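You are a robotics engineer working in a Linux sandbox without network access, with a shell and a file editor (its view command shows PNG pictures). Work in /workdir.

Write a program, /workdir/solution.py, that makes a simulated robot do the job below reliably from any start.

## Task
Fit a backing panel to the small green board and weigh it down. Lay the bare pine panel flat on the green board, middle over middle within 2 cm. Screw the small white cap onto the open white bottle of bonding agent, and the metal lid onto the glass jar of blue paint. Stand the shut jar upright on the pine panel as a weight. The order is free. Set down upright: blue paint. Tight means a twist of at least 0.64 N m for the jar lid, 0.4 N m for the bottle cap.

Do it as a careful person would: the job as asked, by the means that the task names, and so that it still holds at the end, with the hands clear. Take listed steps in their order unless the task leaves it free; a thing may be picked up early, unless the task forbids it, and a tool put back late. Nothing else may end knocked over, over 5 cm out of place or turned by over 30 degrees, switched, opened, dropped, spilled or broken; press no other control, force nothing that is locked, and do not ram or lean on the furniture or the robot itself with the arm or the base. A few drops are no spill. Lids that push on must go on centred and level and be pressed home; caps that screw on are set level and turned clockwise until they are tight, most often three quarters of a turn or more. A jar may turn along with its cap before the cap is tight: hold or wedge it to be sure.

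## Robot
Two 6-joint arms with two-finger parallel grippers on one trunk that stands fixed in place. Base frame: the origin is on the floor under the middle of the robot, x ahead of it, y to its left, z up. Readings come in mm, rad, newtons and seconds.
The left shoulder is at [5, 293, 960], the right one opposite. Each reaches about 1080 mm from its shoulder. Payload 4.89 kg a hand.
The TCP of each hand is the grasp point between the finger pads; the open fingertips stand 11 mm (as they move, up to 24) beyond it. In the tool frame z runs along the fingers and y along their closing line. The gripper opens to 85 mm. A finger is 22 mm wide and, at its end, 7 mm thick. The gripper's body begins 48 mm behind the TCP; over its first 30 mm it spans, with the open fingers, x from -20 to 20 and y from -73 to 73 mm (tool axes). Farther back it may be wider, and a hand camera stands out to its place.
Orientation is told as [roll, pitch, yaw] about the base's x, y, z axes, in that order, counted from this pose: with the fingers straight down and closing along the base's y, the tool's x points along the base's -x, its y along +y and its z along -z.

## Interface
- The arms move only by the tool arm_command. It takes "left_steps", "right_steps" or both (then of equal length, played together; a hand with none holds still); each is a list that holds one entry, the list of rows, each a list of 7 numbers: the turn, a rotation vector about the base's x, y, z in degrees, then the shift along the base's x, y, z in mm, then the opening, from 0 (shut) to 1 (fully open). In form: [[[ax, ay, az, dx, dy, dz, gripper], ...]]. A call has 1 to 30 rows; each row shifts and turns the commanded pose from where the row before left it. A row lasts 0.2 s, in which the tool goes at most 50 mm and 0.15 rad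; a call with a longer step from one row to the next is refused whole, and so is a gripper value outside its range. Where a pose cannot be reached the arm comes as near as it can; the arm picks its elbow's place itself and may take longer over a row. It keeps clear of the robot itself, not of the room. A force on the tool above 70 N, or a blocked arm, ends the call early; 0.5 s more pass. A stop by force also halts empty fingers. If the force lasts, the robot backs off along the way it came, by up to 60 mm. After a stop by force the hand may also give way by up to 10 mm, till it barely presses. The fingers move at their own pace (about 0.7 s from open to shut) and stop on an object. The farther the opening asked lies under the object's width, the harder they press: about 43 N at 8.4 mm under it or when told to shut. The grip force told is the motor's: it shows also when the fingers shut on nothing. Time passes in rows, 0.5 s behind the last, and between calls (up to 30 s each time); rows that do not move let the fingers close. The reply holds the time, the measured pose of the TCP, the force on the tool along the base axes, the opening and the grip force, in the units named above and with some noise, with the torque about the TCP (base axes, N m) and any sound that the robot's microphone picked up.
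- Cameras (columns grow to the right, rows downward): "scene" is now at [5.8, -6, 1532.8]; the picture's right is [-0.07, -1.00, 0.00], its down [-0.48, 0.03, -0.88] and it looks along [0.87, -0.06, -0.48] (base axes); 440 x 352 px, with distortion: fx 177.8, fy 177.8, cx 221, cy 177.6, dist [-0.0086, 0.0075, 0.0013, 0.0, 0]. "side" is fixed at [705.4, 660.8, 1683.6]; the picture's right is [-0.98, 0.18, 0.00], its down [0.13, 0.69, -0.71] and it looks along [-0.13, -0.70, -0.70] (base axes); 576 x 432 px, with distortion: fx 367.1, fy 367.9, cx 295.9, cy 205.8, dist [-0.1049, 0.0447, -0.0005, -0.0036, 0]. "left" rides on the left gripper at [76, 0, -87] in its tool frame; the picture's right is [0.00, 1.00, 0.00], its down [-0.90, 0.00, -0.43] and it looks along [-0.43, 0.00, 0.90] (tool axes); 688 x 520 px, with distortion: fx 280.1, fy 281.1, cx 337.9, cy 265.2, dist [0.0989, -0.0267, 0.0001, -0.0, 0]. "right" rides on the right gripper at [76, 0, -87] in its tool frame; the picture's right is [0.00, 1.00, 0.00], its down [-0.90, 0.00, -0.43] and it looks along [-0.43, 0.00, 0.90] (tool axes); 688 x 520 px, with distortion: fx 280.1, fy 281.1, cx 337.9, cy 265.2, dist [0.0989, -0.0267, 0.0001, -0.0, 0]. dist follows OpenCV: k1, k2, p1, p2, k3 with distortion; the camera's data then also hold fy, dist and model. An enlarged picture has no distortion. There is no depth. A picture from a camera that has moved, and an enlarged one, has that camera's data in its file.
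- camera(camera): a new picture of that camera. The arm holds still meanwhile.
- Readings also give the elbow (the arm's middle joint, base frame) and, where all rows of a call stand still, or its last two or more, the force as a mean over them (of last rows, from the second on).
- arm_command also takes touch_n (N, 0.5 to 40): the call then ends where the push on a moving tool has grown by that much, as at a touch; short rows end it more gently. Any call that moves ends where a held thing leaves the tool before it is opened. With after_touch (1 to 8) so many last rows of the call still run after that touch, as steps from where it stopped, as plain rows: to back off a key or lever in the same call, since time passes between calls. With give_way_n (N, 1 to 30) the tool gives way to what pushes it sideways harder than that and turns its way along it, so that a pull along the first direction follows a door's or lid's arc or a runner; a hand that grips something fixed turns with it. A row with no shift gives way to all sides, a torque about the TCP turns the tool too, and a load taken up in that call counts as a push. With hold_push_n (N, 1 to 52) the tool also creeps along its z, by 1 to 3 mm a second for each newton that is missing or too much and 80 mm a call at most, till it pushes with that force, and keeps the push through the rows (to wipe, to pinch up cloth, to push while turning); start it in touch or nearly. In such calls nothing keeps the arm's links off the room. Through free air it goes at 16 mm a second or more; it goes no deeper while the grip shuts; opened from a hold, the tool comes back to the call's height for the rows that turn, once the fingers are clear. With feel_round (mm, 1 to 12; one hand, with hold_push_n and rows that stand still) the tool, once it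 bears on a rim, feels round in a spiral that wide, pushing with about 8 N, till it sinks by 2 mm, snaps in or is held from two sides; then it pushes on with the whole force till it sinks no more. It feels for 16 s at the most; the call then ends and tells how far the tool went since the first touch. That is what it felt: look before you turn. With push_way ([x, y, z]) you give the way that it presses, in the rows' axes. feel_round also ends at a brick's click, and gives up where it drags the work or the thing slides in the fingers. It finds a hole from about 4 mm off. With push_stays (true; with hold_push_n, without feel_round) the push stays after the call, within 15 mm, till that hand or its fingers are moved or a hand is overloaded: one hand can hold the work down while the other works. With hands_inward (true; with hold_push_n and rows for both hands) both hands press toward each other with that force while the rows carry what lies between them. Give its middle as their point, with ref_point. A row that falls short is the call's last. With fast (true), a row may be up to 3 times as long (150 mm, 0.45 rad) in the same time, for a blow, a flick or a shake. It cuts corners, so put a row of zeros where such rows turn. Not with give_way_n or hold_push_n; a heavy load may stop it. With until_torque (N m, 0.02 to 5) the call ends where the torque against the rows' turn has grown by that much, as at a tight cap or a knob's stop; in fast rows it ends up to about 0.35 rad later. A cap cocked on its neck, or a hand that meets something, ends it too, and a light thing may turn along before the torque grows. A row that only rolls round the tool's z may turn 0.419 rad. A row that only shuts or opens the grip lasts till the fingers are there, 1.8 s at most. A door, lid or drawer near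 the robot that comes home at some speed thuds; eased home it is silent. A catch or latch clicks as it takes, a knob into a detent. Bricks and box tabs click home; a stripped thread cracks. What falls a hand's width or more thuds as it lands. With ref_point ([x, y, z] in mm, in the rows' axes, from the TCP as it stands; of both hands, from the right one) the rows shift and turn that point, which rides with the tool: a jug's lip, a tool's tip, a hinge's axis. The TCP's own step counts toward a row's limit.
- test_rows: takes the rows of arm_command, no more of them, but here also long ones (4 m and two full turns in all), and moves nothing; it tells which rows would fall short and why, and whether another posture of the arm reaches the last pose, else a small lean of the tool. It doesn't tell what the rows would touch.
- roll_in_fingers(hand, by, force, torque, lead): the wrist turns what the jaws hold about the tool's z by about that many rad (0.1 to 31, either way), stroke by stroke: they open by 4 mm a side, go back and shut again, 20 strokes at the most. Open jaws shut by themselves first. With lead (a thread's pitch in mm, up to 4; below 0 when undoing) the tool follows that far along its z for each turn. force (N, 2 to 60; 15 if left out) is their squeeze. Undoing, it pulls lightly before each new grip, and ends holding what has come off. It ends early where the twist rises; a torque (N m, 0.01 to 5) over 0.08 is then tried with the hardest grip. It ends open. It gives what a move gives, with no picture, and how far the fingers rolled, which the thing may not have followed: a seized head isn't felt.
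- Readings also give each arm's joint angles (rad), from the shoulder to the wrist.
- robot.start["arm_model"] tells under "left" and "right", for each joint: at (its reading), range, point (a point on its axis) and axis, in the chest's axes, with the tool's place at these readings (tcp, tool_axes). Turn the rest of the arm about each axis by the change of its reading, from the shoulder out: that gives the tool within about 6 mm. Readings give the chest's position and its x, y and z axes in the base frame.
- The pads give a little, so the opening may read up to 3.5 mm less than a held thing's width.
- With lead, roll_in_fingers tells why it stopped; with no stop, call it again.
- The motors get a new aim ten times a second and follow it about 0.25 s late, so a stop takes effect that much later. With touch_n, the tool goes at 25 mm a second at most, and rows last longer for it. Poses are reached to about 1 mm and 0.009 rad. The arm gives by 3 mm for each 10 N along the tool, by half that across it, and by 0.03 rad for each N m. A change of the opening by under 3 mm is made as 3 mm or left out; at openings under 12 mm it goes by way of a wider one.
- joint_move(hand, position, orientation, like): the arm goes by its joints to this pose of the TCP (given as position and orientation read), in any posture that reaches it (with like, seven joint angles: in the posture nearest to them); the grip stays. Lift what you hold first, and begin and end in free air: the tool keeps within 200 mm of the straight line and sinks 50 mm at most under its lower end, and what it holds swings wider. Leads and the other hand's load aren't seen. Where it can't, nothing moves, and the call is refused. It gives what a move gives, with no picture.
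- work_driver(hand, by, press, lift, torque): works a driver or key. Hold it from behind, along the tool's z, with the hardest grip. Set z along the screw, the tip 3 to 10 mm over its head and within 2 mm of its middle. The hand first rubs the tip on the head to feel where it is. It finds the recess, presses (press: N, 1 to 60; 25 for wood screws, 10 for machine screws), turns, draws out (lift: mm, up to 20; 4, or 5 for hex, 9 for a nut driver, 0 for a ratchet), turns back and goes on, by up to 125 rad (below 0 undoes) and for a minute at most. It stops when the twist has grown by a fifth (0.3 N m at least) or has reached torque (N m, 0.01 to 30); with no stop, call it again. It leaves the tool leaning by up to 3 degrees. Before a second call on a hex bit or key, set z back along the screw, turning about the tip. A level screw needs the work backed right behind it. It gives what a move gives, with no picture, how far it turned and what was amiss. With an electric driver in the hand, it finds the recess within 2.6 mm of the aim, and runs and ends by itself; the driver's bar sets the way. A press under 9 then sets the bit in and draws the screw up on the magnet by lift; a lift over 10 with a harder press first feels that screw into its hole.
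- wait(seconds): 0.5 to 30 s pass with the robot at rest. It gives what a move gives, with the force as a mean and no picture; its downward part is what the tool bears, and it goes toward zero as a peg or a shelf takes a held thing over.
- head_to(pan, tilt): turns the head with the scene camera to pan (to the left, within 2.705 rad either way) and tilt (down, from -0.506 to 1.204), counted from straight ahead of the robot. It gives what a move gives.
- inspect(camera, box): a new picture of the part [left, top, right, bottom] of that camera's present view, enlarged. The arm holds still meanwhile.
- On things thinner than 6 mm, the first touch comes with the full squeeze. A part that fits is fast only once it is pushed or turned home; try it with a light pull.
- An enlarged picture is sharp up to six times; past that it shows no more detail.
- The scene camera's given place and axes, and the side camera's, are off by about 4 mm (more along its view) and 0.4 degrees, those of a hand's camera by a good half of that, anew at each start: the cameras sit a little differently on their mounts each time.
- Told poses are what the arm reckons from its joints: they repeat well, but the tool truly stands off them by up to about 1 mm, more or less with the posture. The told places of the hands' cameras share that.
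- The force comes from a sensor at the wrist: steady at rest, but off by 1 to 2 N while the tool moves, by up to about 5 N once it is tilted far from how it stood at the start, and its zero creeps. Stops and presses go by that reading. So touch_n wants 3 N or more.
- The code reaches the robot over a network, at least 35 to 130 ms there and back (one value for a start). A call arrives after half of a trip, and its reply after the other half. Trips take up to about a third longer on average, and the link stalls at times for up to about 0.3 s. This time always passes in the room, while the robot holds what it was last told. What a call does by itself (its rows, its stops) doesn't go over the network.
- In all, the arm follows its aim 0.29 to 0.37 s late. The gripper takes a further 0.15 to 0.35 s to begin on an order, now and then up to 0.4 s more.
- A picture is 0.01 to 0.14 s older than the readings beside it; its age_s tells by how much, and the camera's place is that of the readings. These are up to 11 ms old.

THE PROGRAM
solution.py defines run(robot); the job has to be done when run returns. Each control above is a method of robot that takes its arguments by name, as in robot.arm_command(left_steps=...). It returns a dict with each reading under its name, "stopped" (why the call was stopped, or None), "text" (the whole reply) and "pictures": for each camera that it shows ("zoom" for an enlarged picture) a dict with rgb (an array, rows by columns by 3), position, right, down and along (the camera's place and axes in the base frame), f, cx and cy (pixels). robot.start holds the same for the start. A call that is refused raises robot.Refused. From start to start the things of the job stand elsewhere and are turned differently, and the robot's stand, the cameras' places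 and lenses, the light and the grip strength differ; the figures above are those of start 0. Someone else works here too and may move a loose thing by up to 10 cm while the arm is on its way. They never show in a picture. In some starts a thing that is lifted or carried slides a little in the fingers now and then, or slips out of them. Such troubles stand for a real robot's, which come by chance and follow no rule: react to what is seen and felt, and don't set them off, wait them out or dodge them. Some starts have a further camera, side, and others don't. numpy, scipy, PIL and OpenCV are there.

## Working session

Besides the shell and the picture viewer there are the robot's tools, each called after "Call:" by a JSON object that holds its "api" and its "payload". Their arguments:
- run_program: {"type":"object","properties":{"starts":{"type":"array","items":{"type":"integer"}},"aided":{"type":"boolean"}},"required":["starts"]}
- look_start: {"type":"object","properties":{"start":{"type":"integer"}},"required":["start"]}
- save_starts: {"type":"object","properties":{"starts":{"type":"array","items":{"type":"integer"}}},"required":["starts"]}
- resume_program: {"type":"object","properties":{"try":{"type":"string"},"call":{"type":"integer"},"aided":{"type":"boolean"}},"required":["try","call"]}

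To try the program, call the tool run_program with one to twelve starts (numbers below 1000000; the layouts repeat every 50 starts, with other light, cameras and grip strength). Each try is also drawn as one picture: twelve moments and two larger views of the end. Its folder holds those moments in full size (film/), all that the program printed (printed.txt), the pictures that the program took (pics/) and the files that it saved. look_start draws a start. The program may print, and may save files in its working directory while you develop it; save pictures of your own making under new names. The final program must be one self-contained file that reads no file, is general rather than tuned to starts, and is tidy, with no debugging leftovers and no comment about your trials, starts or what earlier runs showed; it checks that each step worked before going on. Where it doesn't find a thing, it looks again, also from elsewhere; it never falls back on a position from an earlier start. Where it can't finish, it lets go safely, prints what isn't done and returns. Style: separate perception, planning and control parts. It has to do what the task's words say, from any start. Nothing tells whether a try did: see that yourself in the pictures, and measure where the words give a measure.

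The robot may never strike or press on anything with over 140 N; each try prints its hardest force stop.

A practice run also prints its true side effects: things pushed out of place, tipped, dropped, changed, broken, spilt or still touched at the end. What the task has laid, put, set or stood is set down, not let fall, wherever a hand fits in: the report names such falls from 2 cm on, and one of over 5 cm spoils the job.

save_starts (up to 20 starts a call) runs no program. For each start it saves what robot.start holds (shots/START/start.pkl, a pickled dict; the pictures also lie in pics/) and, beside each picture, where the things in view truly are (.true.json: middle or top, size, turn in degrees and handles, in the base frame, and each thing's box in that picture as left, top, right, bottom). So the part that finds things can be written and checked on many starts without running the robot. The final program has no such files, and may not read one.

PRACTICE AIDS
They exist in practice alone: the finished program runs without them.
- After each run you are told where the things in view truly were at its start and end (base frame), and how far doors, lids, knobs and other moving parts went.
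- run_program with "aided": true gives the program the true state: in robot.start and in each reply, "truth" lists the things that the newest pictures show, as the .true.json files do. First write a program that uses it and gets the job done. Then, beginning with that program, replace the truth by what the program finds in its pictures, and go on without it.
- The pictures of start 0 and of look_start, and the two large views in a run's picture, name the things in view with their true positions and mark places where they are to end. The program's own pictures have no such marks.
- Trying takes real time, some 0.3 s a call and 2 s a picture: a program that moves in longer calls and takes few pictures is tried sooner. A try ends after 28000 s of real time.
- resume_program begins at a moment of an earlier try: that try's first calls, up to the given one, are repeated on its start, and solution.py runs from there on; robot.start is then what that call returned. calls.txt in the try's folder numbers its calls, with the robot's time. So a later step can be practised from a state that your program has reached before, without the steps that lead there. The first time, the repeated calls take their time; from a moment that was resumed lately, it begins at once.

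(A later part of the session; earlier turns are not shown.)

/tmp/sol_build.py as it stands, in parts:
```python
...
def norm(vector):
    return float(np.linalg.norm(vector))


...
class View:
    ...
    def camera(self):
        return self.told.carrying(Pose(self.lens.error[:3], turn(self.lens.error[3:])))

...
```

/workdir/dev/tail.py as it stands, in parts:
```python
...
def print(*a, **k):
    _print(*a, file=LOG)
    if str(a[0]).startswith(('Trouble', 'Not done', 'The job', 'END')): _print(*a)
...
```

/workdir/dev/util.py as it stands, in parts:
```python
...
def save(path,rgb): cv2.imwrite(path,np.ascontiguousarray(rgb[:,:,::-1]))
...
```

```bash
cd /workdir && sed -n '148,156p' runs/014_start106/log.txt | cut -c1-150; echo;  awk '/^STEP carry paint jar/{p++} /^SURVEY/&&p==2{exit} p==2' runs/014_start101/log.txt | cut -c1-130 | sed -n '16,27p'; grep -h "tilt [2-9]\|tilt [0-9][0-9]" runs/014_*/log.txt | cut -c1-100; grep -l "tilt [2-9]" runs/014_*/log.txt
```

```text
   #119 t254 l2 [651.3, 301.5, 1063.0] F[-0.1, -0.7, -5.5] M0.01 op74.1 g30.9 q-0.82   
   #120 t257 l16 [651.1, 301.6, 1052.7] F[-0.3, -0.4, -5.4] M0.01 op74.1 g30.2 q-0.82 {'touch_n': 4} stopped in row 12 (left hand): the force on the t
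   #121 t258 l2 [651.2, 301.6, 1052.7] F[-0.3, 0.1, -0.9] M0.01 op74.1 g30.4 q-0.82   
   #122 t260 l1 [650.9, 301.3, 1053.0] F[-1.0, -1.3, 0.5] M0.0 op79.0 g1.6 q-0.82   
   #123 t261 l1 [651.1, 301.6, 1052.2] F[-0.4, -0.4, -1.6] M0.0 op84.9 g0.1 q-0.82   
   #124 t264 l8 [650.4, 301.6, 1121.4] F[-0.3, -0.3, -0.4] M-0.01 op85.2 g0.1 q-0.82   
   #125 t266 l10 [400.5, 429.8, 1230.2] F[0.3, -0.3, -0.2] M0.01 op85.2 g0.0 q-0.43   
   #126 t268 l6 [600.6, 339.4, 1229.2] F[-0.1, -0.1, -0.9] M-0.01 op85.2 g0.0 q-0.11 r6 [599.9, -339.7, 1229.6] F[-0.3, 0.2, 0.5] M0.02 op85.2 g0.0 q-
   #129 t270 l6 [619.7, 135.0, 1230.7] F[0.0, -0.2, -0.5] M0.0 op85.2 g0.0 q0.28 r6 [619.7, -135.4, 1230.3] F[-0.3, 0.2, 0.1] M0.0 op85.2 g0.0 q0.27  

   #130 t272 l2 [686.6, 314.5, 1061.9] F[0.3, 0.2, -5.3] M0.0 op74.8 g38.6 q-0.83   
   #131 t274 l16 [686.7, 314.3, 1060.7] F[0.0, 0.2, -4.3] M0.0 op74.8 g38.8 q-0.83 {'touch_n': 4} stopped in row 5 (left hand): th
   #132 t275 l2 [686.8, 314.3, 1060.7] F[-0.1, 0.2, -0.3] M-0.02 op74.8 g39.1 q-0.83   
   #133 t276 l1 [686.7, 314.6, 1060.0] F[0.0, 0.5, -2.0] M0.01 op79.2 g0.1 q-0.83   
   #134 t278 l1 [687.0, 314.8, 1061.5] F[0.3, 1.0, -0.1] M0.0 op85.3 g0.4 q-0.83   
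   #135 t280 l8 [686.5, 314.0, 1129.2] F[0.3, 0.3, -0.2] M-0.02 op85.3 g0.0 q-0.83   
      truth:  paint jar [697.0, 325.0, 1004.0] -> [704.0, 339.0, 999.0] tilt 0
      truth: jar lid [691.0, 318.0, 1051.0] -> [704.0, 339.0, 1047.0] tilt 0
   #136 t283 l11 [399.8, 430.0, 1230.5] F[0.1, 0.4, 0.2] M0.0 op85.3 g0.1 q-0.43   
   #137 t285 l6 [600.6, 339.8, 1229.5] F[0.3, 0.4, 0.2] M-0.04 op85.3 g0.0 q-0.11 r6 [600.7, -339.7, 1230.0] F[-0.4, -0.3, -0.1] M
   #140 t287 l6 [620.3, 135.0, 1229.7] F[0.3, 0.1, 0.0] M-0.01 op85.3 g0.0 q0.28 r6 [619.6, -135.1, 1229.9] F[-0.2, -0.5, -0.3] M0
   #143 t290 l13 [719.8, 230.5, 1150.7] F[-0.1, 0.6, 0.8] M-0.01 op85.3 g0.1 q-1.31 r13 [720.4, -230.7, 1149.3] F[0.2, 0.2, -0.2] 
      truth:  paint jar [608.0, -90.0, 961.0] -> [694.0, 308.0, 1006.0] tilt 9
      truth: jar lid [608.0, -90.0, 1009.0] -> [689.0, 303.0, 1053.0] tilt 9
      truth: mple board [671.0, -200.0, 995.0] -> [651.0, 349.0, 997.0] tilt 2
      truth: mple board [651.0, 349.0, 997.0] -> [652.0, 350.0, 945.0] tilt 2
runs/014_start101/log.txt
runs/014_start104/log.txt
```

```bash
cd /workdir && sed -n '119,125p' runs/014_start106/calls.txt | cut -c1-150; cat > solution.py <<'EOF'
import numpy as np
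def run(robot):
    def show(tag,r):
        t={x['name']:x for x in r.get('truth') or []}
        j=t.get('blue paint jar'); p=t.get('pine sample board')
        print(tag,r['left_position'],r['left_force'],r['left_moment'],r['left_opening'],r['left_grip_force'],j and (j['centre'],j['tilt'],j['yaw']),p and p['centre'])
    print(robot.start['left_orientation'])
    show('start',robot.start)
    r=robot.arm_command(left_steps=[[[0,0,0,0,0,0,78.1/85]]]); show('78',r)
    from PIL import Image
    Image.fromarray(np.asarray(robot.camera(camera='left')['pictures']['left']['rgb'],np.uint8)).save('a1.png')
    show('wait',robot.wait(seconds=1))
    show('wait',robot.wait(seconds=1))
    r=robot.arm_command(left_steps=[[[0,0,0,0,0,0,1]]]); show('85',r)
    Image.fromarray(np.asarray(robot.camera(camera='left')['pictures']['left']['rgb'],np.uint8)).save('a2.png')
    show('wait',robot.wait(seconds=1))
    show('wait',robot.wait(seconds=1))
    for k in range(3):
        show('up',robot.arm_command(left_steps=[[[0,0,0,0,0,5,1]]]))
    show('up',robot.arm_command(left_steps=[[[0,0,0,0,0,20,1]]*3]))
EOF
```

```text
119 254.5 s arm_command
120 257.4 s arm_command
121 258.4 s arm_command
122 260.1 s arm_command
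123 261.3 s arm_command
124 263.6 s arm_command
125 266.2 s arm_command
```

Call:
{"api": "resume_program", "payload": {"try": "014_start106", "call": 121, "aided": true}}

```text
start 106: the program ran to its end; ended at 272 s after 12 calls; force stops 0; side effects: none; picture: runs/015_start106/film.png
truly, at the start (base frame, mm): pine sample board middle [670.0, -250.0, 994.0], turned 180.0 degrees; green sample board middle [650.0, 300.0, 919.0], turned 180.0 degrees; spare bonding agent bottle middle [880.0, -57.0, 976.0], turned 89.0 degrees; blue paint jar middle [950.0, 63.0, 961.0], turned 36.0 degrees; jar lid middle [630.0, 150.0, 917.0], turned 180.0 degrees; wax polish tin middle [670.0, -250.0, 945.0], turned 180.0 degrees
truly, at the end (base frame, mm): pine sample board middle [651.0, 302.0, 938.0], turned 180.0 degrees; green sample board middle [650.0, 300.0, 919.0], turned 180.0 degrees; spare bonding agent bottle middle [880.0, -57.0, 976.0], turned 89.0 degrees; blue paint jar middle [645.0, 296.0, 999.0], turned 36.0 degrees; jar lid middle [645.0, 296.0, 1047.0], turned 72.0 degrees; sponge middle [658.0, 420.0, 926.0]; grey mixing cup middle [858.0, 270.0, 948.0], turned 180.0 degrees; top right counter drawer middle [786.0, 290.0, 779.0], slid to 0.0 (shut 0.0, open 475.0); cleaner spray bottle trigger middle [1038.0, 410.0, 1090.0], turned to -0.0 degrees (shut 0.0, open 20.0); bottle cap middle [650.0, -50.0, 918.0], turned 180.0 degrees; wax polish tin lid middle [670.0, -250.0, 983.0], turned 180.0 degrees; cleaner spray bottle middle [1038.0, 380.0, 1022.0], turned -90.0 degrees; wax polish tin middle [670.0, -250.0, 945.0], turned 180.0 degrees
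truly, parts that move: desk fan vanes turns from 0 (shut) to 180 (open) degrees: 0 at the start, 0 to 0 on the way, 0 at the end; desk fan speed dial turns from 0 (shut) to 120 (open) degrees: 0 at the start, 0 to 0 on the way, 0 at the end; cleaner spray bottle trigger turns from 0 (shut) to 20 (open) degrees: -0 at the start, -0 to -0 on the way, -0 at the end; top right counter drawer slides from 0 (shut) to 475 (open) mm: 0 at the start, 0 to 0 on the way, 0 at the end; second right counter drawer slides from 0 (shut) to 475 (open) mm: 0 at the start, 0 to 0 on the way, 0 at the end; left counter cupboard door turns from 0 (shut) to 94 (open) degrees: 0 at the start, 0 to 0 on the way, 0 at the end
[0.0, -0.003, -0.791]
start [650.9, 301.5, 1053.0] [-0.3, 0.1, -0.9] [0.0, 0.03, 0.01] 74.1 31.0 ([651.0, 301.0, 999.0], 0, 36.0) [651.0, 302.0, 938.0]
78 [650.6, 301.2, 1053.3] [-1.0, -1.3, 0.5] [-0.03, 0.07, 0.0] 79.0 0.9 ([647.0, 298.0, 1001.0], 2, 36.0) [651.0, 302.0, 938.0]
wait [650.6, 301.3, 1053.1] [-1.1, -1.2, 0.4] [-0.04, 0.05, 0.01] 79.0 1.2 ([647.0, 298.0, 1001.0], 2, 36.0) [651.0, 302.0, 938.0]
wait [650.6, 301.3, 1053.1] [-0.9, -1.3, 0.1] [-0.01, 0.05, 0.01] 79.0 0.7 ([648.0, 298.0, 1001.0], 2, 36.0) [651.0, 302.0, 938.0]
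85 [650.6, 301.3, 1053.0] [-0.7, -1.1, -0.8] [0.03, 0.03, 0.01] 85.2 0.1 ([646.0, 296.0, 1000.0], 1, 36.0) [651.0, 302.0, 938.0]
wait [650.6, 301.3, 1052.9] [-0.8, -1.2, -0.6] [0.06, 0.02, -0.01] 85.2 0.2 ([646.0, 296.0, 1000.0], 1, 36.0) [651.0, 302.0, 938.0]
wait [650.6, 301.3, 1052.9] [-0.8, -1.1, -0.9] [0.04, 0.02, 0.0] 85.2 0.5 ([646.0, 297.0, 1000.0], 1, 36.0) [651.0, 302.0, 938.0]
up [650.4, 301.3, 1056.0] [-0.7, -0.5, -1.2] [0.0, 0.04, -0.02] 85.2 0.0 ([646.0, 297.0, 1000.0], 1, 36.0) [651.0, 302.0, 938.0]
up [650.3, 301.1, 1061.5] [-0.5, -0.9, -0.9] [0.05, 0.03, -0.01] 85.2 0.6 ([645.0, 296.0, 1000.0], 1, 36.0) [651.0, 302.0, 938.0]
up [650.2, 301.1, 1066.4] [-0.3, -0.1, -0.5] [0.02, -0.04, -0.01] 85.2 0.1 ([645.0, 296.0, 999.0], 0, 36.0) [651.0, 302.0, 938.0]
up [650.3, 301.3, 1126.7] [0.1, -0.2, -0.3] [0.04, 0.03, -0.03] 85.2 0.1 ([645.0, 296.0, 999.0], 0, 36.0) [651.0, 302.0, 938.0]
```

```bash
cd /workdir && cat > solution.py <<'EOF'
import numpy as np
def run(robot):
    S={'r':robot.start}
    def cmd(rows,**k):
        S['r']=robot.arm_command(left_steps=[[list(map(float,x)) for x in rows]],**k); note(S['r']); return S['r']
    def note(r):
        for x in r.get('truth') or []: S[x['name']]=x
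    note(robot.start)
    jar=lambda: np.array(S['blue paint jar']['centre'])
    def goto(p,g,spin=0):
        d=np.array(p)-S['r']['left_position']; n=max(1,int(np.linalg.norm(d)/15)+1,int(abs(spin)/7)+1)
        cmd([[0,0,spin/n,*(d/n),g]]*n+[[0]*6+[g]])
    Z=lambda dz,g:[0,0,0,0,0,dz,g]
    cmd([Z(0,1)]); cmd([Z(20,1)]*2)
    rng=np.random.default_rng(1); yaw=0; res={}
    for trial in range(9):
        for m in 'ABCDE':
            new=rng.uniform(-40,40); j=jar()
            goto([j[0],j[1],1090],1,new-yaw); yaw=new
            goto([j[0],j[1],1052],1); cmd([Z(0,0)]); cmd([Z(6,0)]*2)
            p=S['pine sample board']['centre']; goto([p[0],p[1],1061],0)
            cmd([Z(-1.25,0)]*16,touch_n=4)
            cmd([Z(-1.5 if m in 'ABE' else -4,0),Z(0,0)])
            j0=jar(); op=S['r']['left_opening']
            if m in 'AC': cmd([Z(0,(op+4)/85)])
            if m=='E': cmd([Z(0,1),Z(10,1),Z(15,1),Z(15,1),Z(0,1)])
            else: cmd([Z(0,1)]); cmd([Z(10,1)]*4+[Z(0,1)])
            note(robot.wait(seconds=1)); cmd([Z(0,1)])
            res.setdefault(m,[]).append(round(float(np.linalg.norm((jar()-j0)[:2]))))
            if S['blue paint jar']['tilt']>5: print('fell',res); return
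    for m in res: print(m,res[m])
EOF
```

```text
(no output)
```

Call:
{"api": "resume_program", "payload": {"try": "014_start106", "call": 121, "aided": true}}

```text
start 106: the program ran to its end; ended at 1017 s after 506 calls; force stops 0; side effects: none; picture: runs/016_start106/film.png
truly, at the start (base frame, mm): pine sample board middle [670.0, -250.0, 994.0], turned 180.0 degrees; green sample board middle [650.0, 300.0, 919.0], turned 180.0 degrees; spare bonding agent bottle middle [880.0, -57.0, 976.0], turned 89.0 degrees; blue paint jar middle [950.0, 63.0, 961.0], turned 36.0 degrees; jar lid middle [630.0, 150.0, 917.0], turned 180.0 degrees; wax polish tin middle [670.0, -250.0, 945.0], turned 180.0 degrees
truly, at the end (base frame, mm): pine sample board middle [650.0, 300.0, 938.0], turned 180.0 degrees; green sample board middle [650.0, 300.0, 919.0], turned 180.0 degrees; spare bonding agent bottle middle [880.0, -57.0, 976.0], turned 89.0 degrees; blue paint jar middle [649.0, 299.0, 999.0], turned 34.0 degrees; jar lid middle [649.0, 299.0, 1047.0], turned 70.0 degrees; sponge middle [658.0, 420.0, 926.0]; grey mixing cup middle [858.0, 270.0, 948.0], turned 180.0 degrees; top right counter drawer middle [786.0, 290.0, 779.0], slid to 0.0 (shut 0.0, open 475.0); bottle cap middle [650.0, -50.0, 918.0], turned 180.0 degrees; cleaner spray bottle trigger middle [1038.0, 410.0, 1090.0], turned to -0.0 degrees (shut 0.0, open 20.0); cleaner spray bottle middle [1038.0, 380.0, 1022.0], turned -90.0 degrees; wax polish tin lid middle [670.0, -250.0, 983.0], turned 180.0 degrees; wax polish tin middle [670.0, -250.0, 945.0], turned 180.0 degrees; funnel middle [1048.0, 230.0, 972.0], turned 180.0 degrees
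truly, parts that move: top right counter drawer slides from 0 (shut) to 475 (open) mm: 0 at the start, 0 to 0 on the way, 0 at the end; cleaner spray bottle trigger turns from 0 (shut) to 20 (open) degrees: -0 at the start, -0 to -0 on the way, -0 at the end; second right counter drawer slides from 0 (shut) to 475 (open) mm: 0 at the start, 0 to 0 on the way, 0 at the end
A [16, 1, 0, 1, 0, 0, 0, 2, 0]
B [0, 1, 4, 1, 1, 0, 1, 0, 0]
C [1, 0, 0, 0, 0, 0, 1, 1, 1]
D [2, 1, 10, 0, 5, 0, 1, 0, 0]
E [0, 0, 0, 19, 0, 0, 7, 1, 0]
```

```bash
cd /workdir; ls; ls src dev; wc -l src/*; cat dev/build.sh; cat dev/tail.py; cat dev/show.sh
```

```text
dev
pics
runs
shots
solution.py
src
src_bak1
start0
view
dev:
build.sh
c1.py
c2.py
c3.py
c4.py
c5.py
c6.py
e1.py
e2.py
e3.py
e4.py
e5.py
e6.py
e7.py
e8.py
e9.py
f1.py
f2.py
f3.py
f4.py
f5.py
k2.py
lay.py
lib.py
lk.py
lk2.py
lk3.py
m1.py
m2.py
mk.sh
mont.py
p1.py
p2.py
p3.py
p4.py
pl.py
r1.py
show.sh
sub.py
summ.py
t_kin.py
tail.py
util.py
v1.py

src:
00_head.py
10_geometry.py
15_things.py
20_view.py
21_calib.py
22_find.py
23_room.py
30_scene.py
31_steps.py
40_arms.py
50_hands.py
60_job.py
   18 src/00_head.py
  178 src/10_geometry.py
  148 src/15_things.py
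  141 src/20_view.py
   83 src/21_calib.py
  195 src/22_find.py
   46 src/23_room.py
  193 src/30_scene.py
  263 src/31_steps.py
  102 src/40_arms.py
  315 src/50_hands.py
  110 src/60_job.py
 1792 total
#!/bin/bash
# dev/build.sh [debug]  -> solution.py
cd /workdir; cat src/*.py > solution.py
if [ "$1" = debug ]; then cat dev/tail.py >> solution.py; fi
python -c "import ast;ast.parse(open('/workdir/solution.py').read())" && wc -l solution.py


# ---------------------------------------------------------------- DEBUG TAIL (dev only)
import pickle, time, traceback, os
_print = print
LOG = open('log.txt', 'w', buffering=1)
def print(*a, **k):
    _print(*a, file=LOG)
    if str(a[0]).startswith(('Trouble', 'Not done', 'The job', 'END')): _print(*a)
np.set_printoptions(precision=2, suppress=True, linewidth=200)
TN = {'pine panel': 'pine sample board', 'green board': 'green sample board', 'bottle': 'spare bonding agent bottle',
      'paint jar': 'blue paint jar', 'jar lid': 'jar lid', 'bottle cap': 'bottle cap'}
DBG = dict(truth={}, n=0, clock=0, views=[], moved={})
def _tat(name):
    t = DBG['truth'].get(TN[name])
    return None if t is None else np.array([*t['centre'][:2], t['foot_top_z'][0]])
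def _err(th):
    t = _tat(th.shape.name)
    if t is None: return ''
    T = DBG['truth'][TN[th.shape.name]]
    return f"err {th.at - t}" + (f" dyaw {np.degrees(wrap(th.yaw - rad(T['yaw']), math.pi)):.1f}" if isinstance(th.shape, Board) else '') + (f" TILT {T['tilt']}" if T['tilt'] > 2 else '')
class Spy:
    def __init__(s, r): s.r = r; s.start = r.start; s.Refused = r.Refused; s.note(r.start)
    def note(s, rep):
        for t in rep.get('truth') or []:
            o = DBG['truth'].get(t['name'])
            if o and t['name'] in TN.values() and norm(np.array(o['centre']) - t['centre']) > 15:
                print(f"      truth: {t['name'][-10:]} {o['centre']} -> {t['centre']} tilt {t['tilt']}")
            DBG['truth'][t['name']] = t
    def __getattr__(s, name):
        def call(**k):
            DBG['n'] += 1
            rep = getattr(s.r, name)(**k)
            if 'clock' in rep:
                DBG['clock'] = rep['clock']; DBG.setdefault('M', []).append(rep['left_moment'][2])
                hs = [h for h in HANDS if h + '_steps' in k] or HANDS
                ex = [l for l in rep['text'].split('\n') if not l.startswith(('left', 'right', 'chest', 'head pan', 'clock', 'stopped'))]
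                o = {a: b for a, b in k.items() if not a.endswith('_steps')}
                print(f"   #{DBG['n']} t{rep['clock']:.0f}", *[f"{h[0]}{len(k.get(h + '_steps', [[]])[0])} {rep[h + '_position']} F{rep[h + '_force']} M{rep[h + '_moment'][2]} op{rep[h + '_opening']} g{rep[h + '_grip_force']} q{rep[h + '_joint angles'][-1]:.2f}" for h in hs], o or '', (rep['stopped'] or '')[:150], ex or '')
            s.note(rep)
            return rep
        return call
_view = Arms.view
def view(self, hand):
    pic = self.robot.camera(camera=hand)["pictures"][hand]
    v = View(pic, self.opening(hand), self.lenses[hand])
    v.rec = dict(pic=pic, op=self.opening(hand), hand=hand, truth=dict(DBG['truth']), n=DBG['n'])
    return v
Arms.view = view
def _dump(tag, views, **more):
    pickle.dump(dict(log=[v.rec for v in views], lens=[(v.lens.error, v.lens.tint) for v in views], truth=dict(DBG['truth']), **more), open(f"{DBG['n']:03d}_{tag}.pkl", 'wb'))
_look = Worker.look
def look(self, hands):
    s = _look(self, hands); _dump('look', s, level=self.planned.level, things={k: (t.at, t.yaw, t.shape.height) for k, t in self.planned.things.items()}); return s
Worker.look = look
_track = Sight.track
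def track(self, thing, *a, **k):
    r = _track(self, thing, *a, **k)
    if len(self.views) <= 2: print(f"  track {thing.shape.name} moved {r[0].at - thing.at} support {r[1]:.2f} {_err(r[0])}")
    return r
Sight.track = track
_find = find_things
def find_things(views, level, shapes, *a, **k):
    t = time.process_time(); th = _find(views, level, shapes, *a, **k)
    print(f"SURVEY #{DBG['n']} t{DBG['clock']:.0f} level {level:.1f} cpu {time.process_time() - t:.1f}", 'MISSING' * (len(th) < len(shapes)), [s.name for s in shapes if s.name not in th] or '')
    for x in th.values(): print(f"  {x.shape.name} {x.at} {Sight(views).support(x):.2f} {_err(x)}")
    _dump('survey', views, level=level, shapes=[(s.name, s.height) for s in shapes])
    return th
_do = Job.do
def do(self, plan):
    if isinstance(plan, Carry):
        z = plan.grip.pose.axes[:, 2]
        print('STEP carry', plan.thing.shape.name, plan.thing.at, '->', plan.goal, plan.grip.hand, 'lean %.0f' % np.degrees(np.arccos(min(1, -z[2]))))
    elif isinstance(plan, Laying): print('STEP lay', np.degrees(list(plan.leans.values())))
    else: print('STEP shut', plan.container.shape.name)
    _do(self, plan)
Job.do = do
_rd = Worker.run_down
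def run_down(self, shape, height):
    top = self.planned[JAR if shape is LID else BOTTLE].top
    h = _rd(self, shape, height); print(f'  depths {top - height:.1f} -> {top - h:.1f}'); return h
Worker.run_down = run_down
_ti = Worker.tighten
def tighten(self, shape, idle):
    DBG['M'] = []
    try: _ti(self, shape, idle)
    finally: print('  torques', shape.name, np.array(DBG['M']) - idle)
Worker.tighten = tighten
_bu = Sight.board_under
def board_under(self, panel, level):
    r = _bu(self, panel, level)
    if len(self.views) <= 2: print(f"  under {r.at - panel.at} {_err(r)}")
    return r
Sight.board_under = board_under
_run = run
def run(robot):
    try: _run(Spy(robot))
    except Exception: traceback.print_exc(file=__import__('sys').stdout); raise
    print('END t', DBG['clock'], 'cpu %.0f' % time.process_time())
#!/bin/bash
# brief log of a run
grep -v '^   #' $1/log.txt | awk '/^SURVEY/{print; s=1; next} /^  (bottle|paint|pine|green|jar)/{next} {print}' | grep -v 'support 0.[0-3]' | cut -c1-170
```

```bash
cd /workdir; cat src/50_hands*
```

```text
# ======================================================================================================
# Control: carrying out the planned steps
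# ======================================================================================================

NEAR = 15.0
SEATED_DEPTH = {CAP: 3.0, LID: 5.5}     # how far a closure's foot at least lies under the rim when it sits on the thread
HOME_DEPTH = 9.5                        # and when it is screwed down
SNUG_TORQUE = {CAP: 0.12, LID: 0.2}
LEAST_TORQUE = {CAP: 0.4, LID: 0.64}


@dataclass(frozen=True)
class Load:
    """A thing in a grip: where it was taken from, and the place of its foot in the tool frame."""
    grip: Grip
    thing: Thing
    foot: np.ndarray

    def placed(self, tool):
        return replace(self.thing, at=tool.to_base(self.foot))


class Pinch:
    """Both hands at the panel, whose pose they keep track of."""
    FORCE = 9.0

    def __init__(self, arms, laying, pose):
        self.arms, self.laying, self.pose = arms, laying, pose
        self.gap, self.idle = 0.0, None

    def squeeze(self):
        apart = self.arms.read("left", "force") - self.arms.read("right", "force")
        return (apart - self.idle) @ self.pose.axes[:, 1] / 2

    def holds(self):
        self.arms.rest()
        return self.squeeze() > self.FORCE / 3

    def take(self):
        arms = self.arms
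        arms.approach(self.laying.goals(self.pose, 8))
        arms.rest()
        self.idle = arms.read("left", "force") - arms.read("right", "force")
        arms.move(self.laying.goals(self.pose, 0), 2.0)
        self.press()

    def press(self):
        self.gap = 0.0
        self.arms.rest()
        while (missing := self.FORCE - self.squeeze()) > 1.5:
            if self.gap < -7:
                raise Trouble("the panel is not between the hands")
            inward = min(2.0, missing / 2.6)
            self.shift_outward(-inward)
            self.gap -= inward

    def shift_outward(self, distance):
        count = math.ceil(abs(distance) / 2)
        step = np.concatenate([np.zeros(3), self.pose.axes[:, 1] * distance / count])
        self.arms.play({hand: [SIDE[hand] * step] * count + [STILL] * 3 for hand in HANDS})

    def follow(self, poses, step=25.0):
        poses = smooth_path(poses, step)
        try:
            self.arms.follow(self.laying.paths(poses, self.gap))
        finally:
            tool = self.arms.pose("left").at
            self.pose = min(poses[::-1], key=lambda pose: norm(self.laying.goals(pose, 0)["left"].at - tool) // 5)

    def set_down(self, goal):
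        """Lower the panel to a goal; return whether it has met something there."""
        self.follow([self.pose, goal + UP * max(8.0, self.pose.at[2] - goal.at[2]), goal + UP * 8], 10.0)
        height = self.arms.pose("left").at[2]
        touched = self.arms.touch_down(HANDS, 16)
        self.pose += UP * (self.arms.pose("left").at[2] - height)
        return touched

    def let_go(self):
        if self.idle is not None:
            self.shift_outward(7 - self.gap)
        self.arms.move({hand: self.arms.pose(hand) + UP * 80 for hand in HANDS}, 15.0)


class Worker:
    """Carries out planned steps, checks by sight and feel as it goes, and keeps track of where things should be."""

    def __init__(self, arms):
        self.arms, self.planned = arms, None
        self.taken_from = {}

    @property
    def scene(self):
        arms = {hand: Arm(hand, self.arms.pose(hand), self.arms.opening(hand)) for hand in HANDS}
        return replace(self.planned, arms=arms)

    def look(self, hands):
        return [self.arms.view(hand) for hand in hands]

    def locate(self, views, thing):
        """The thing's exact place, as the hands see it from close by."""
        found = Sight(views, self.planned.others(thing)).locate(thing)
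        if found is None:
            raise Trouble(f"the {thing.shape.name} is not where it was expected")
        self.planned = self.planned.with_thing(found)
        return found

    def confirm(self, views, thing):
        found = self.locate(views, thing)
        if norm(found.at - thing.at) > NEAR:
            raise Trouble(f"the {thing.shape.name} has been moved")
        return found

    def travel(self, hand, goal, opening):
        gap, poses = plan_transit(self.scene, hand, self.arms.pose(hand), goal, opening)
        if gap < 3:
            raise NoWay(f"no clear way for the {hand} hand")
        self.arms.asked[hand] = opening
        self.arms.follow({hand: poses})

    def go_home(self):
        """Take both hands clear by the roomiest way there is, and by feel where that is tight."""
        for hand in HANDS:
            if self.arms.pose(hand).gap(HOME[hand])[0] > NEAR:
                gap, poses = plan_transit(self.scene, hand, self.arms.pose(hand), HOME[hand], self.arms.asked[hand])
                self.arms.follow({hand: poses}, **({"touch_n": 10} if gap < 0 else {}))

    @contextmanager
    def gripping(self, grip, thing):
        """Look where exactly a thing is and shut the hand on it; after the block, let go and draw back."""
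        arms, hand = self.arms, grip.hand
        self.travel(hand, grip.pose + grip.back, grip.opening)
        if grip.lookout:
            self.travel(OTHER[hand], grip.lookout, OPEN)
        found = self.confirm(self.look([OTHER[hand] if grip.lookout else hand]), thing)
        pose = grip.pose + (found.at - thing.at)
        arms.move({hand: pose + grip.back})
        try:
            arms.approach({hand: pose})
            arms.set_opening(hand, 0)
            if not arms.holds(hand, grip.width):
                raise Trouble(f"the {thing.shape.name} is not between the fingers")
            yield Load(grip, found, arms.pose(hand).to_local(found.at))
        finally:
            arms.set_opening(hand, min(arms.opening(hand) + 4, grip.opening))
            arms.set_opening(hand, grip.opening)
            arms.move({hand: arms.pose(hand) + grip.back}, 10.0)

    def holds(self, load):
        return self.arms.holds(load.grip.hand, load.grip.width)

    def bring(self, load, goal):
        """Carry a held thing to just above a goal."""
        hand = load.grip.hand
        pose = self.arms.pose(hand)
        shifts = carry_route(self.scene, hand, pose, load.placed(pose), goal)
        if shifts is None:
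            raise NoWay(f"no way to carry the {load.thing.shape.name}")
        self.arms.follow({hand: smooth_path([pose] + [pose + shift for shift in shifts], 16.0)})
        if not self.holds(load):
            raise Trouble(f"the {load.thing.shape.name} has slipped out")
        self.planned = self.planned.with_thing(load.placed(self.arms.pose(hand)))

    def set_down(self, load, goal):
        """Lower a held thing until it touches, and a little more, so that the hand no longer bears its weight."""
        arms, hand = self.arms, load.grip.hand
        arms.move({hand: arms.pose(hand) + (goal + UP * 10 - load.placed(arms.pose(hand)).at)}, 10.0)
        if not arms.touch_down([hand], 20):
            raise Trouble(f"nothing was felt under the {load.thing.shape.name}")
        arms.move({hand: arms.pose(hand) + UP * -1.5})
        self.planned = self.planned.with_thing(replace(load.thing, at=goal))

    @contextmanager
    def putting_back(self, load):
        """If the block meets trouble while the thing is still held, set that down where it came from."""
        try:
            yield
        except Trouble:
            self.arms.rest()
            if self.holds(load):
                self.bring(load, load.thing.at)
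                self.set_down(load, load.thing.at)
            raise

    def carry(self, plan):
        with self.gripping(plan.grip, plan.thing) as load, self.putting_back(load):
            self.taken_from.setdefault(load.thing.shape.name, load.thing.at)
            goal = plan.goal
            self.bring(load, goal)
            if plan.onto:
                goal = goal + self.confirm(self.look([plan.grip.hand]), plan.onto).at - plan.onto.at
            self.set_down(load, goal)

    def lay(self, plan):
        arms, panel = self.arms, self.planned[PANEL]
        for hand, pose in plan.goals(panel.pose + UP * 90, 8).items():
            self.travel(hand, pose, OPEN)
        origin = self.confirm(self.look(HANDS), panel).pose
        arms.move(plan.goals(origin + UP * 90, 8))
        pinch = Pinch(arms, plan, origin)
        try:
            pinch.take()
            try:
                self.lay_on_board(pinch)
            except Trouble:
                if pinch.holds():
                    pinch.follow(panel_route(self.scene, plan, pinch.pose, origin))
                    pinch.set_down(origin)
                    self.planned = self.planned.with_thing(panel)
                raise
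        finally:
            pinch.let_go()

    def lay_on_board(self, pinch):
        """Lay the held panel on the board, and follow the board if it is moved meanwhile."""
        for _ in range(4):
            board = self.planned[BOARD]
            if min(pinch_gap(self.scene, hand, lean, laid_on(board).pose) for hand, lean in pinch.laying.leans.items()) < 2:
                break
            pinch.follow(panel_route(self.scene, pinch.laying, pinch.pose, laid_on(board).pose))
            if not pinch.holds():
                raise Trouble("the panel has slipped out")
            self.planned = self.planned.with_thing(Thing(PANEL, pinch.pose.at, board.yaw))
            found = self.locate(self.look(HANDS), board)
            if norm(found.at - board.at) < NEAR:
                panel = laid_on(found)
                touched = pinch.set_down(panel.pose)
                self.planned = self.planned.with_thing(panel)
                board = Sight(self.look(HANDS), self.planned.others(board)).board_under(panel, self.planned.level)
                if touched and norm(board.at - found.at) < 10:
                    return
                self.planned = self.planned.with_thing(board)
                pinch.press()
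        raise Trouble("the green board has been moved")

    def shut(self, plan):
        shape = plan.closure.shape
        with self.gripping(plan.hold, plan.container) as held:
            container = held.thing
            fetch = plan_fetching(self.scene, plan.closure, container)
            with self.gripping(fetch.grip, plan.closure) as closure:
                if container.bears(closure.thing):
                    self.unscrew()
                with self.putting_back(closure):
                    self.bring(closure, fetch.goal)
                    idle = self.arms.read(TURNER, "moment")[2]
                    height = self.set_on(container, closure)
                self.planned = self.planned.without(shape)
                if container.top - self.run_down(shape, height) < HOME_DEPTH:
                    raise Trouble(f"the {shape.name} has jammed before it was down")
                self.tighten(shape, idle)
        self.planned = self.planned.with_thing(replace(container, shape=SHUT[container.shape.name]))

    def unscrew(self):
        """Free a closure that sits badly on its container."""
        self.arms.undo_thread(TURNER)
        self.arms.set_opening(TURNER, 0)
        self.arms.move({TURNER: self.arms.pose(TURNER) + UP * 15}, 2.0, touch_n=10)

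    def set_on(self, container, closure):
        """Set the closure, held above the neck, down so that it sits on the thread; return the height of its foot."""
        arms, shape, views = self.arms, closure.thing.shape, self.look([TURNER])
        tool = views[0].tool
        held, support = Sight(views).track(closure.placed(tool), span=6, rises=(-4, -2, 0, 2, 4))
        foot = tool.to_local(held.at) if support > SURE else closure.foot
        neck = self.confirm(views, container).at + UP * container.shape.height
        above = tool_pose(neck + UP * 5, math.atan2(-tool.axes[1, 0], -tool.axes[0, 0]))

        def depth():
            return neck[2] - arms.pose(TURNER).to_base(foot)[2]

        arms.settle({TURNER: above + above.axes @ -foot})
        if arms.touch_down([TURNER], 20) and depth() < SEATED_DEPTH[shape]:
            arms.play({TURNER: [STILL] * 3}, hold_push_n=8, feel_round=4)
        if not SEATED_DEPTH[shape] < depth() < 14 or not self.holds(closure):
            raise Trouble(f"the {shape.name} does not sit on the neck")
        return neck[2] - depth()

    def regrip(self, shape, roll, opening):
        """Open, turn the hand back to this angle of its last joint, and shut to this opening."""
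        arms = self.arms
        arms.set_opening(TURNER, min(OPEN, shape.pinch[0] + 12))
        back = math.degrees(roll - arms.read(TURNER, "joint angles")[-1])
        count = math.ceil(abs(back) / 20)
        arms.play({TURNER: [twist(back / count)] * count + [STILL] * 2})
        arms.set_opening(TURNER, opening)

    def run_down(self, shape, height):
        """Turn the closure clockwise, stroke by stroke, until it gets snug; return the height of its foot then."""
        arms, light = self.arms, shape.pinch[0] - 2.5
        arms.set_opening(TURNER, light)
        for _ in range(4):
            above = arms.pose(TURNER).at[2] - height
            count = max(1, int(math.degrees(arms.read(TURNER, "joint angles")[-1] + ROLL_END) / 10.5))
            stopped = arms.play({TURNER: [twist(-10.5)] * count}, hold_push_n=6, until_torque=SNUG_TORQUE[shape])
            height = arms.pose(TURNER).at[2] - above
            if stopped:
                return height
            self.regrip(shape, ROLL_END, light)
        raise Trouble(f"the {shape.name} turns and turns without getting tight")

    def tighten(self, shape, idle):
        """Turn on in small steps with the hardest grip until the wrist feels well over the least torque."""
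        arms = self.arms
        wanted, torques = 1.4 * LEAST_TORQUE[shape], [0.0]
        arms.set_opening(TURNER, 0)
        while torques[-1] < wanted and len(torques) < 16:
            roll = arms.read(TURNER, "joint angles")[-1]
            if roll < -ROLL_END - 0.1:
                self.regrip(shape, roll + math.pi, 0)
            arms.play({TURNER: [twist(-np.clip((wanted - torques[-1]) / 0.05, 1.5, 3))] + [STILL] * 3})
            torques.append(arms.read(TURNER, "moment")[2] - idle)
        if max(torques) < 1.1 * LEAST_TORQUE[shape]:
            raise Trouble(f"the {shape.name} did not get tight")
```

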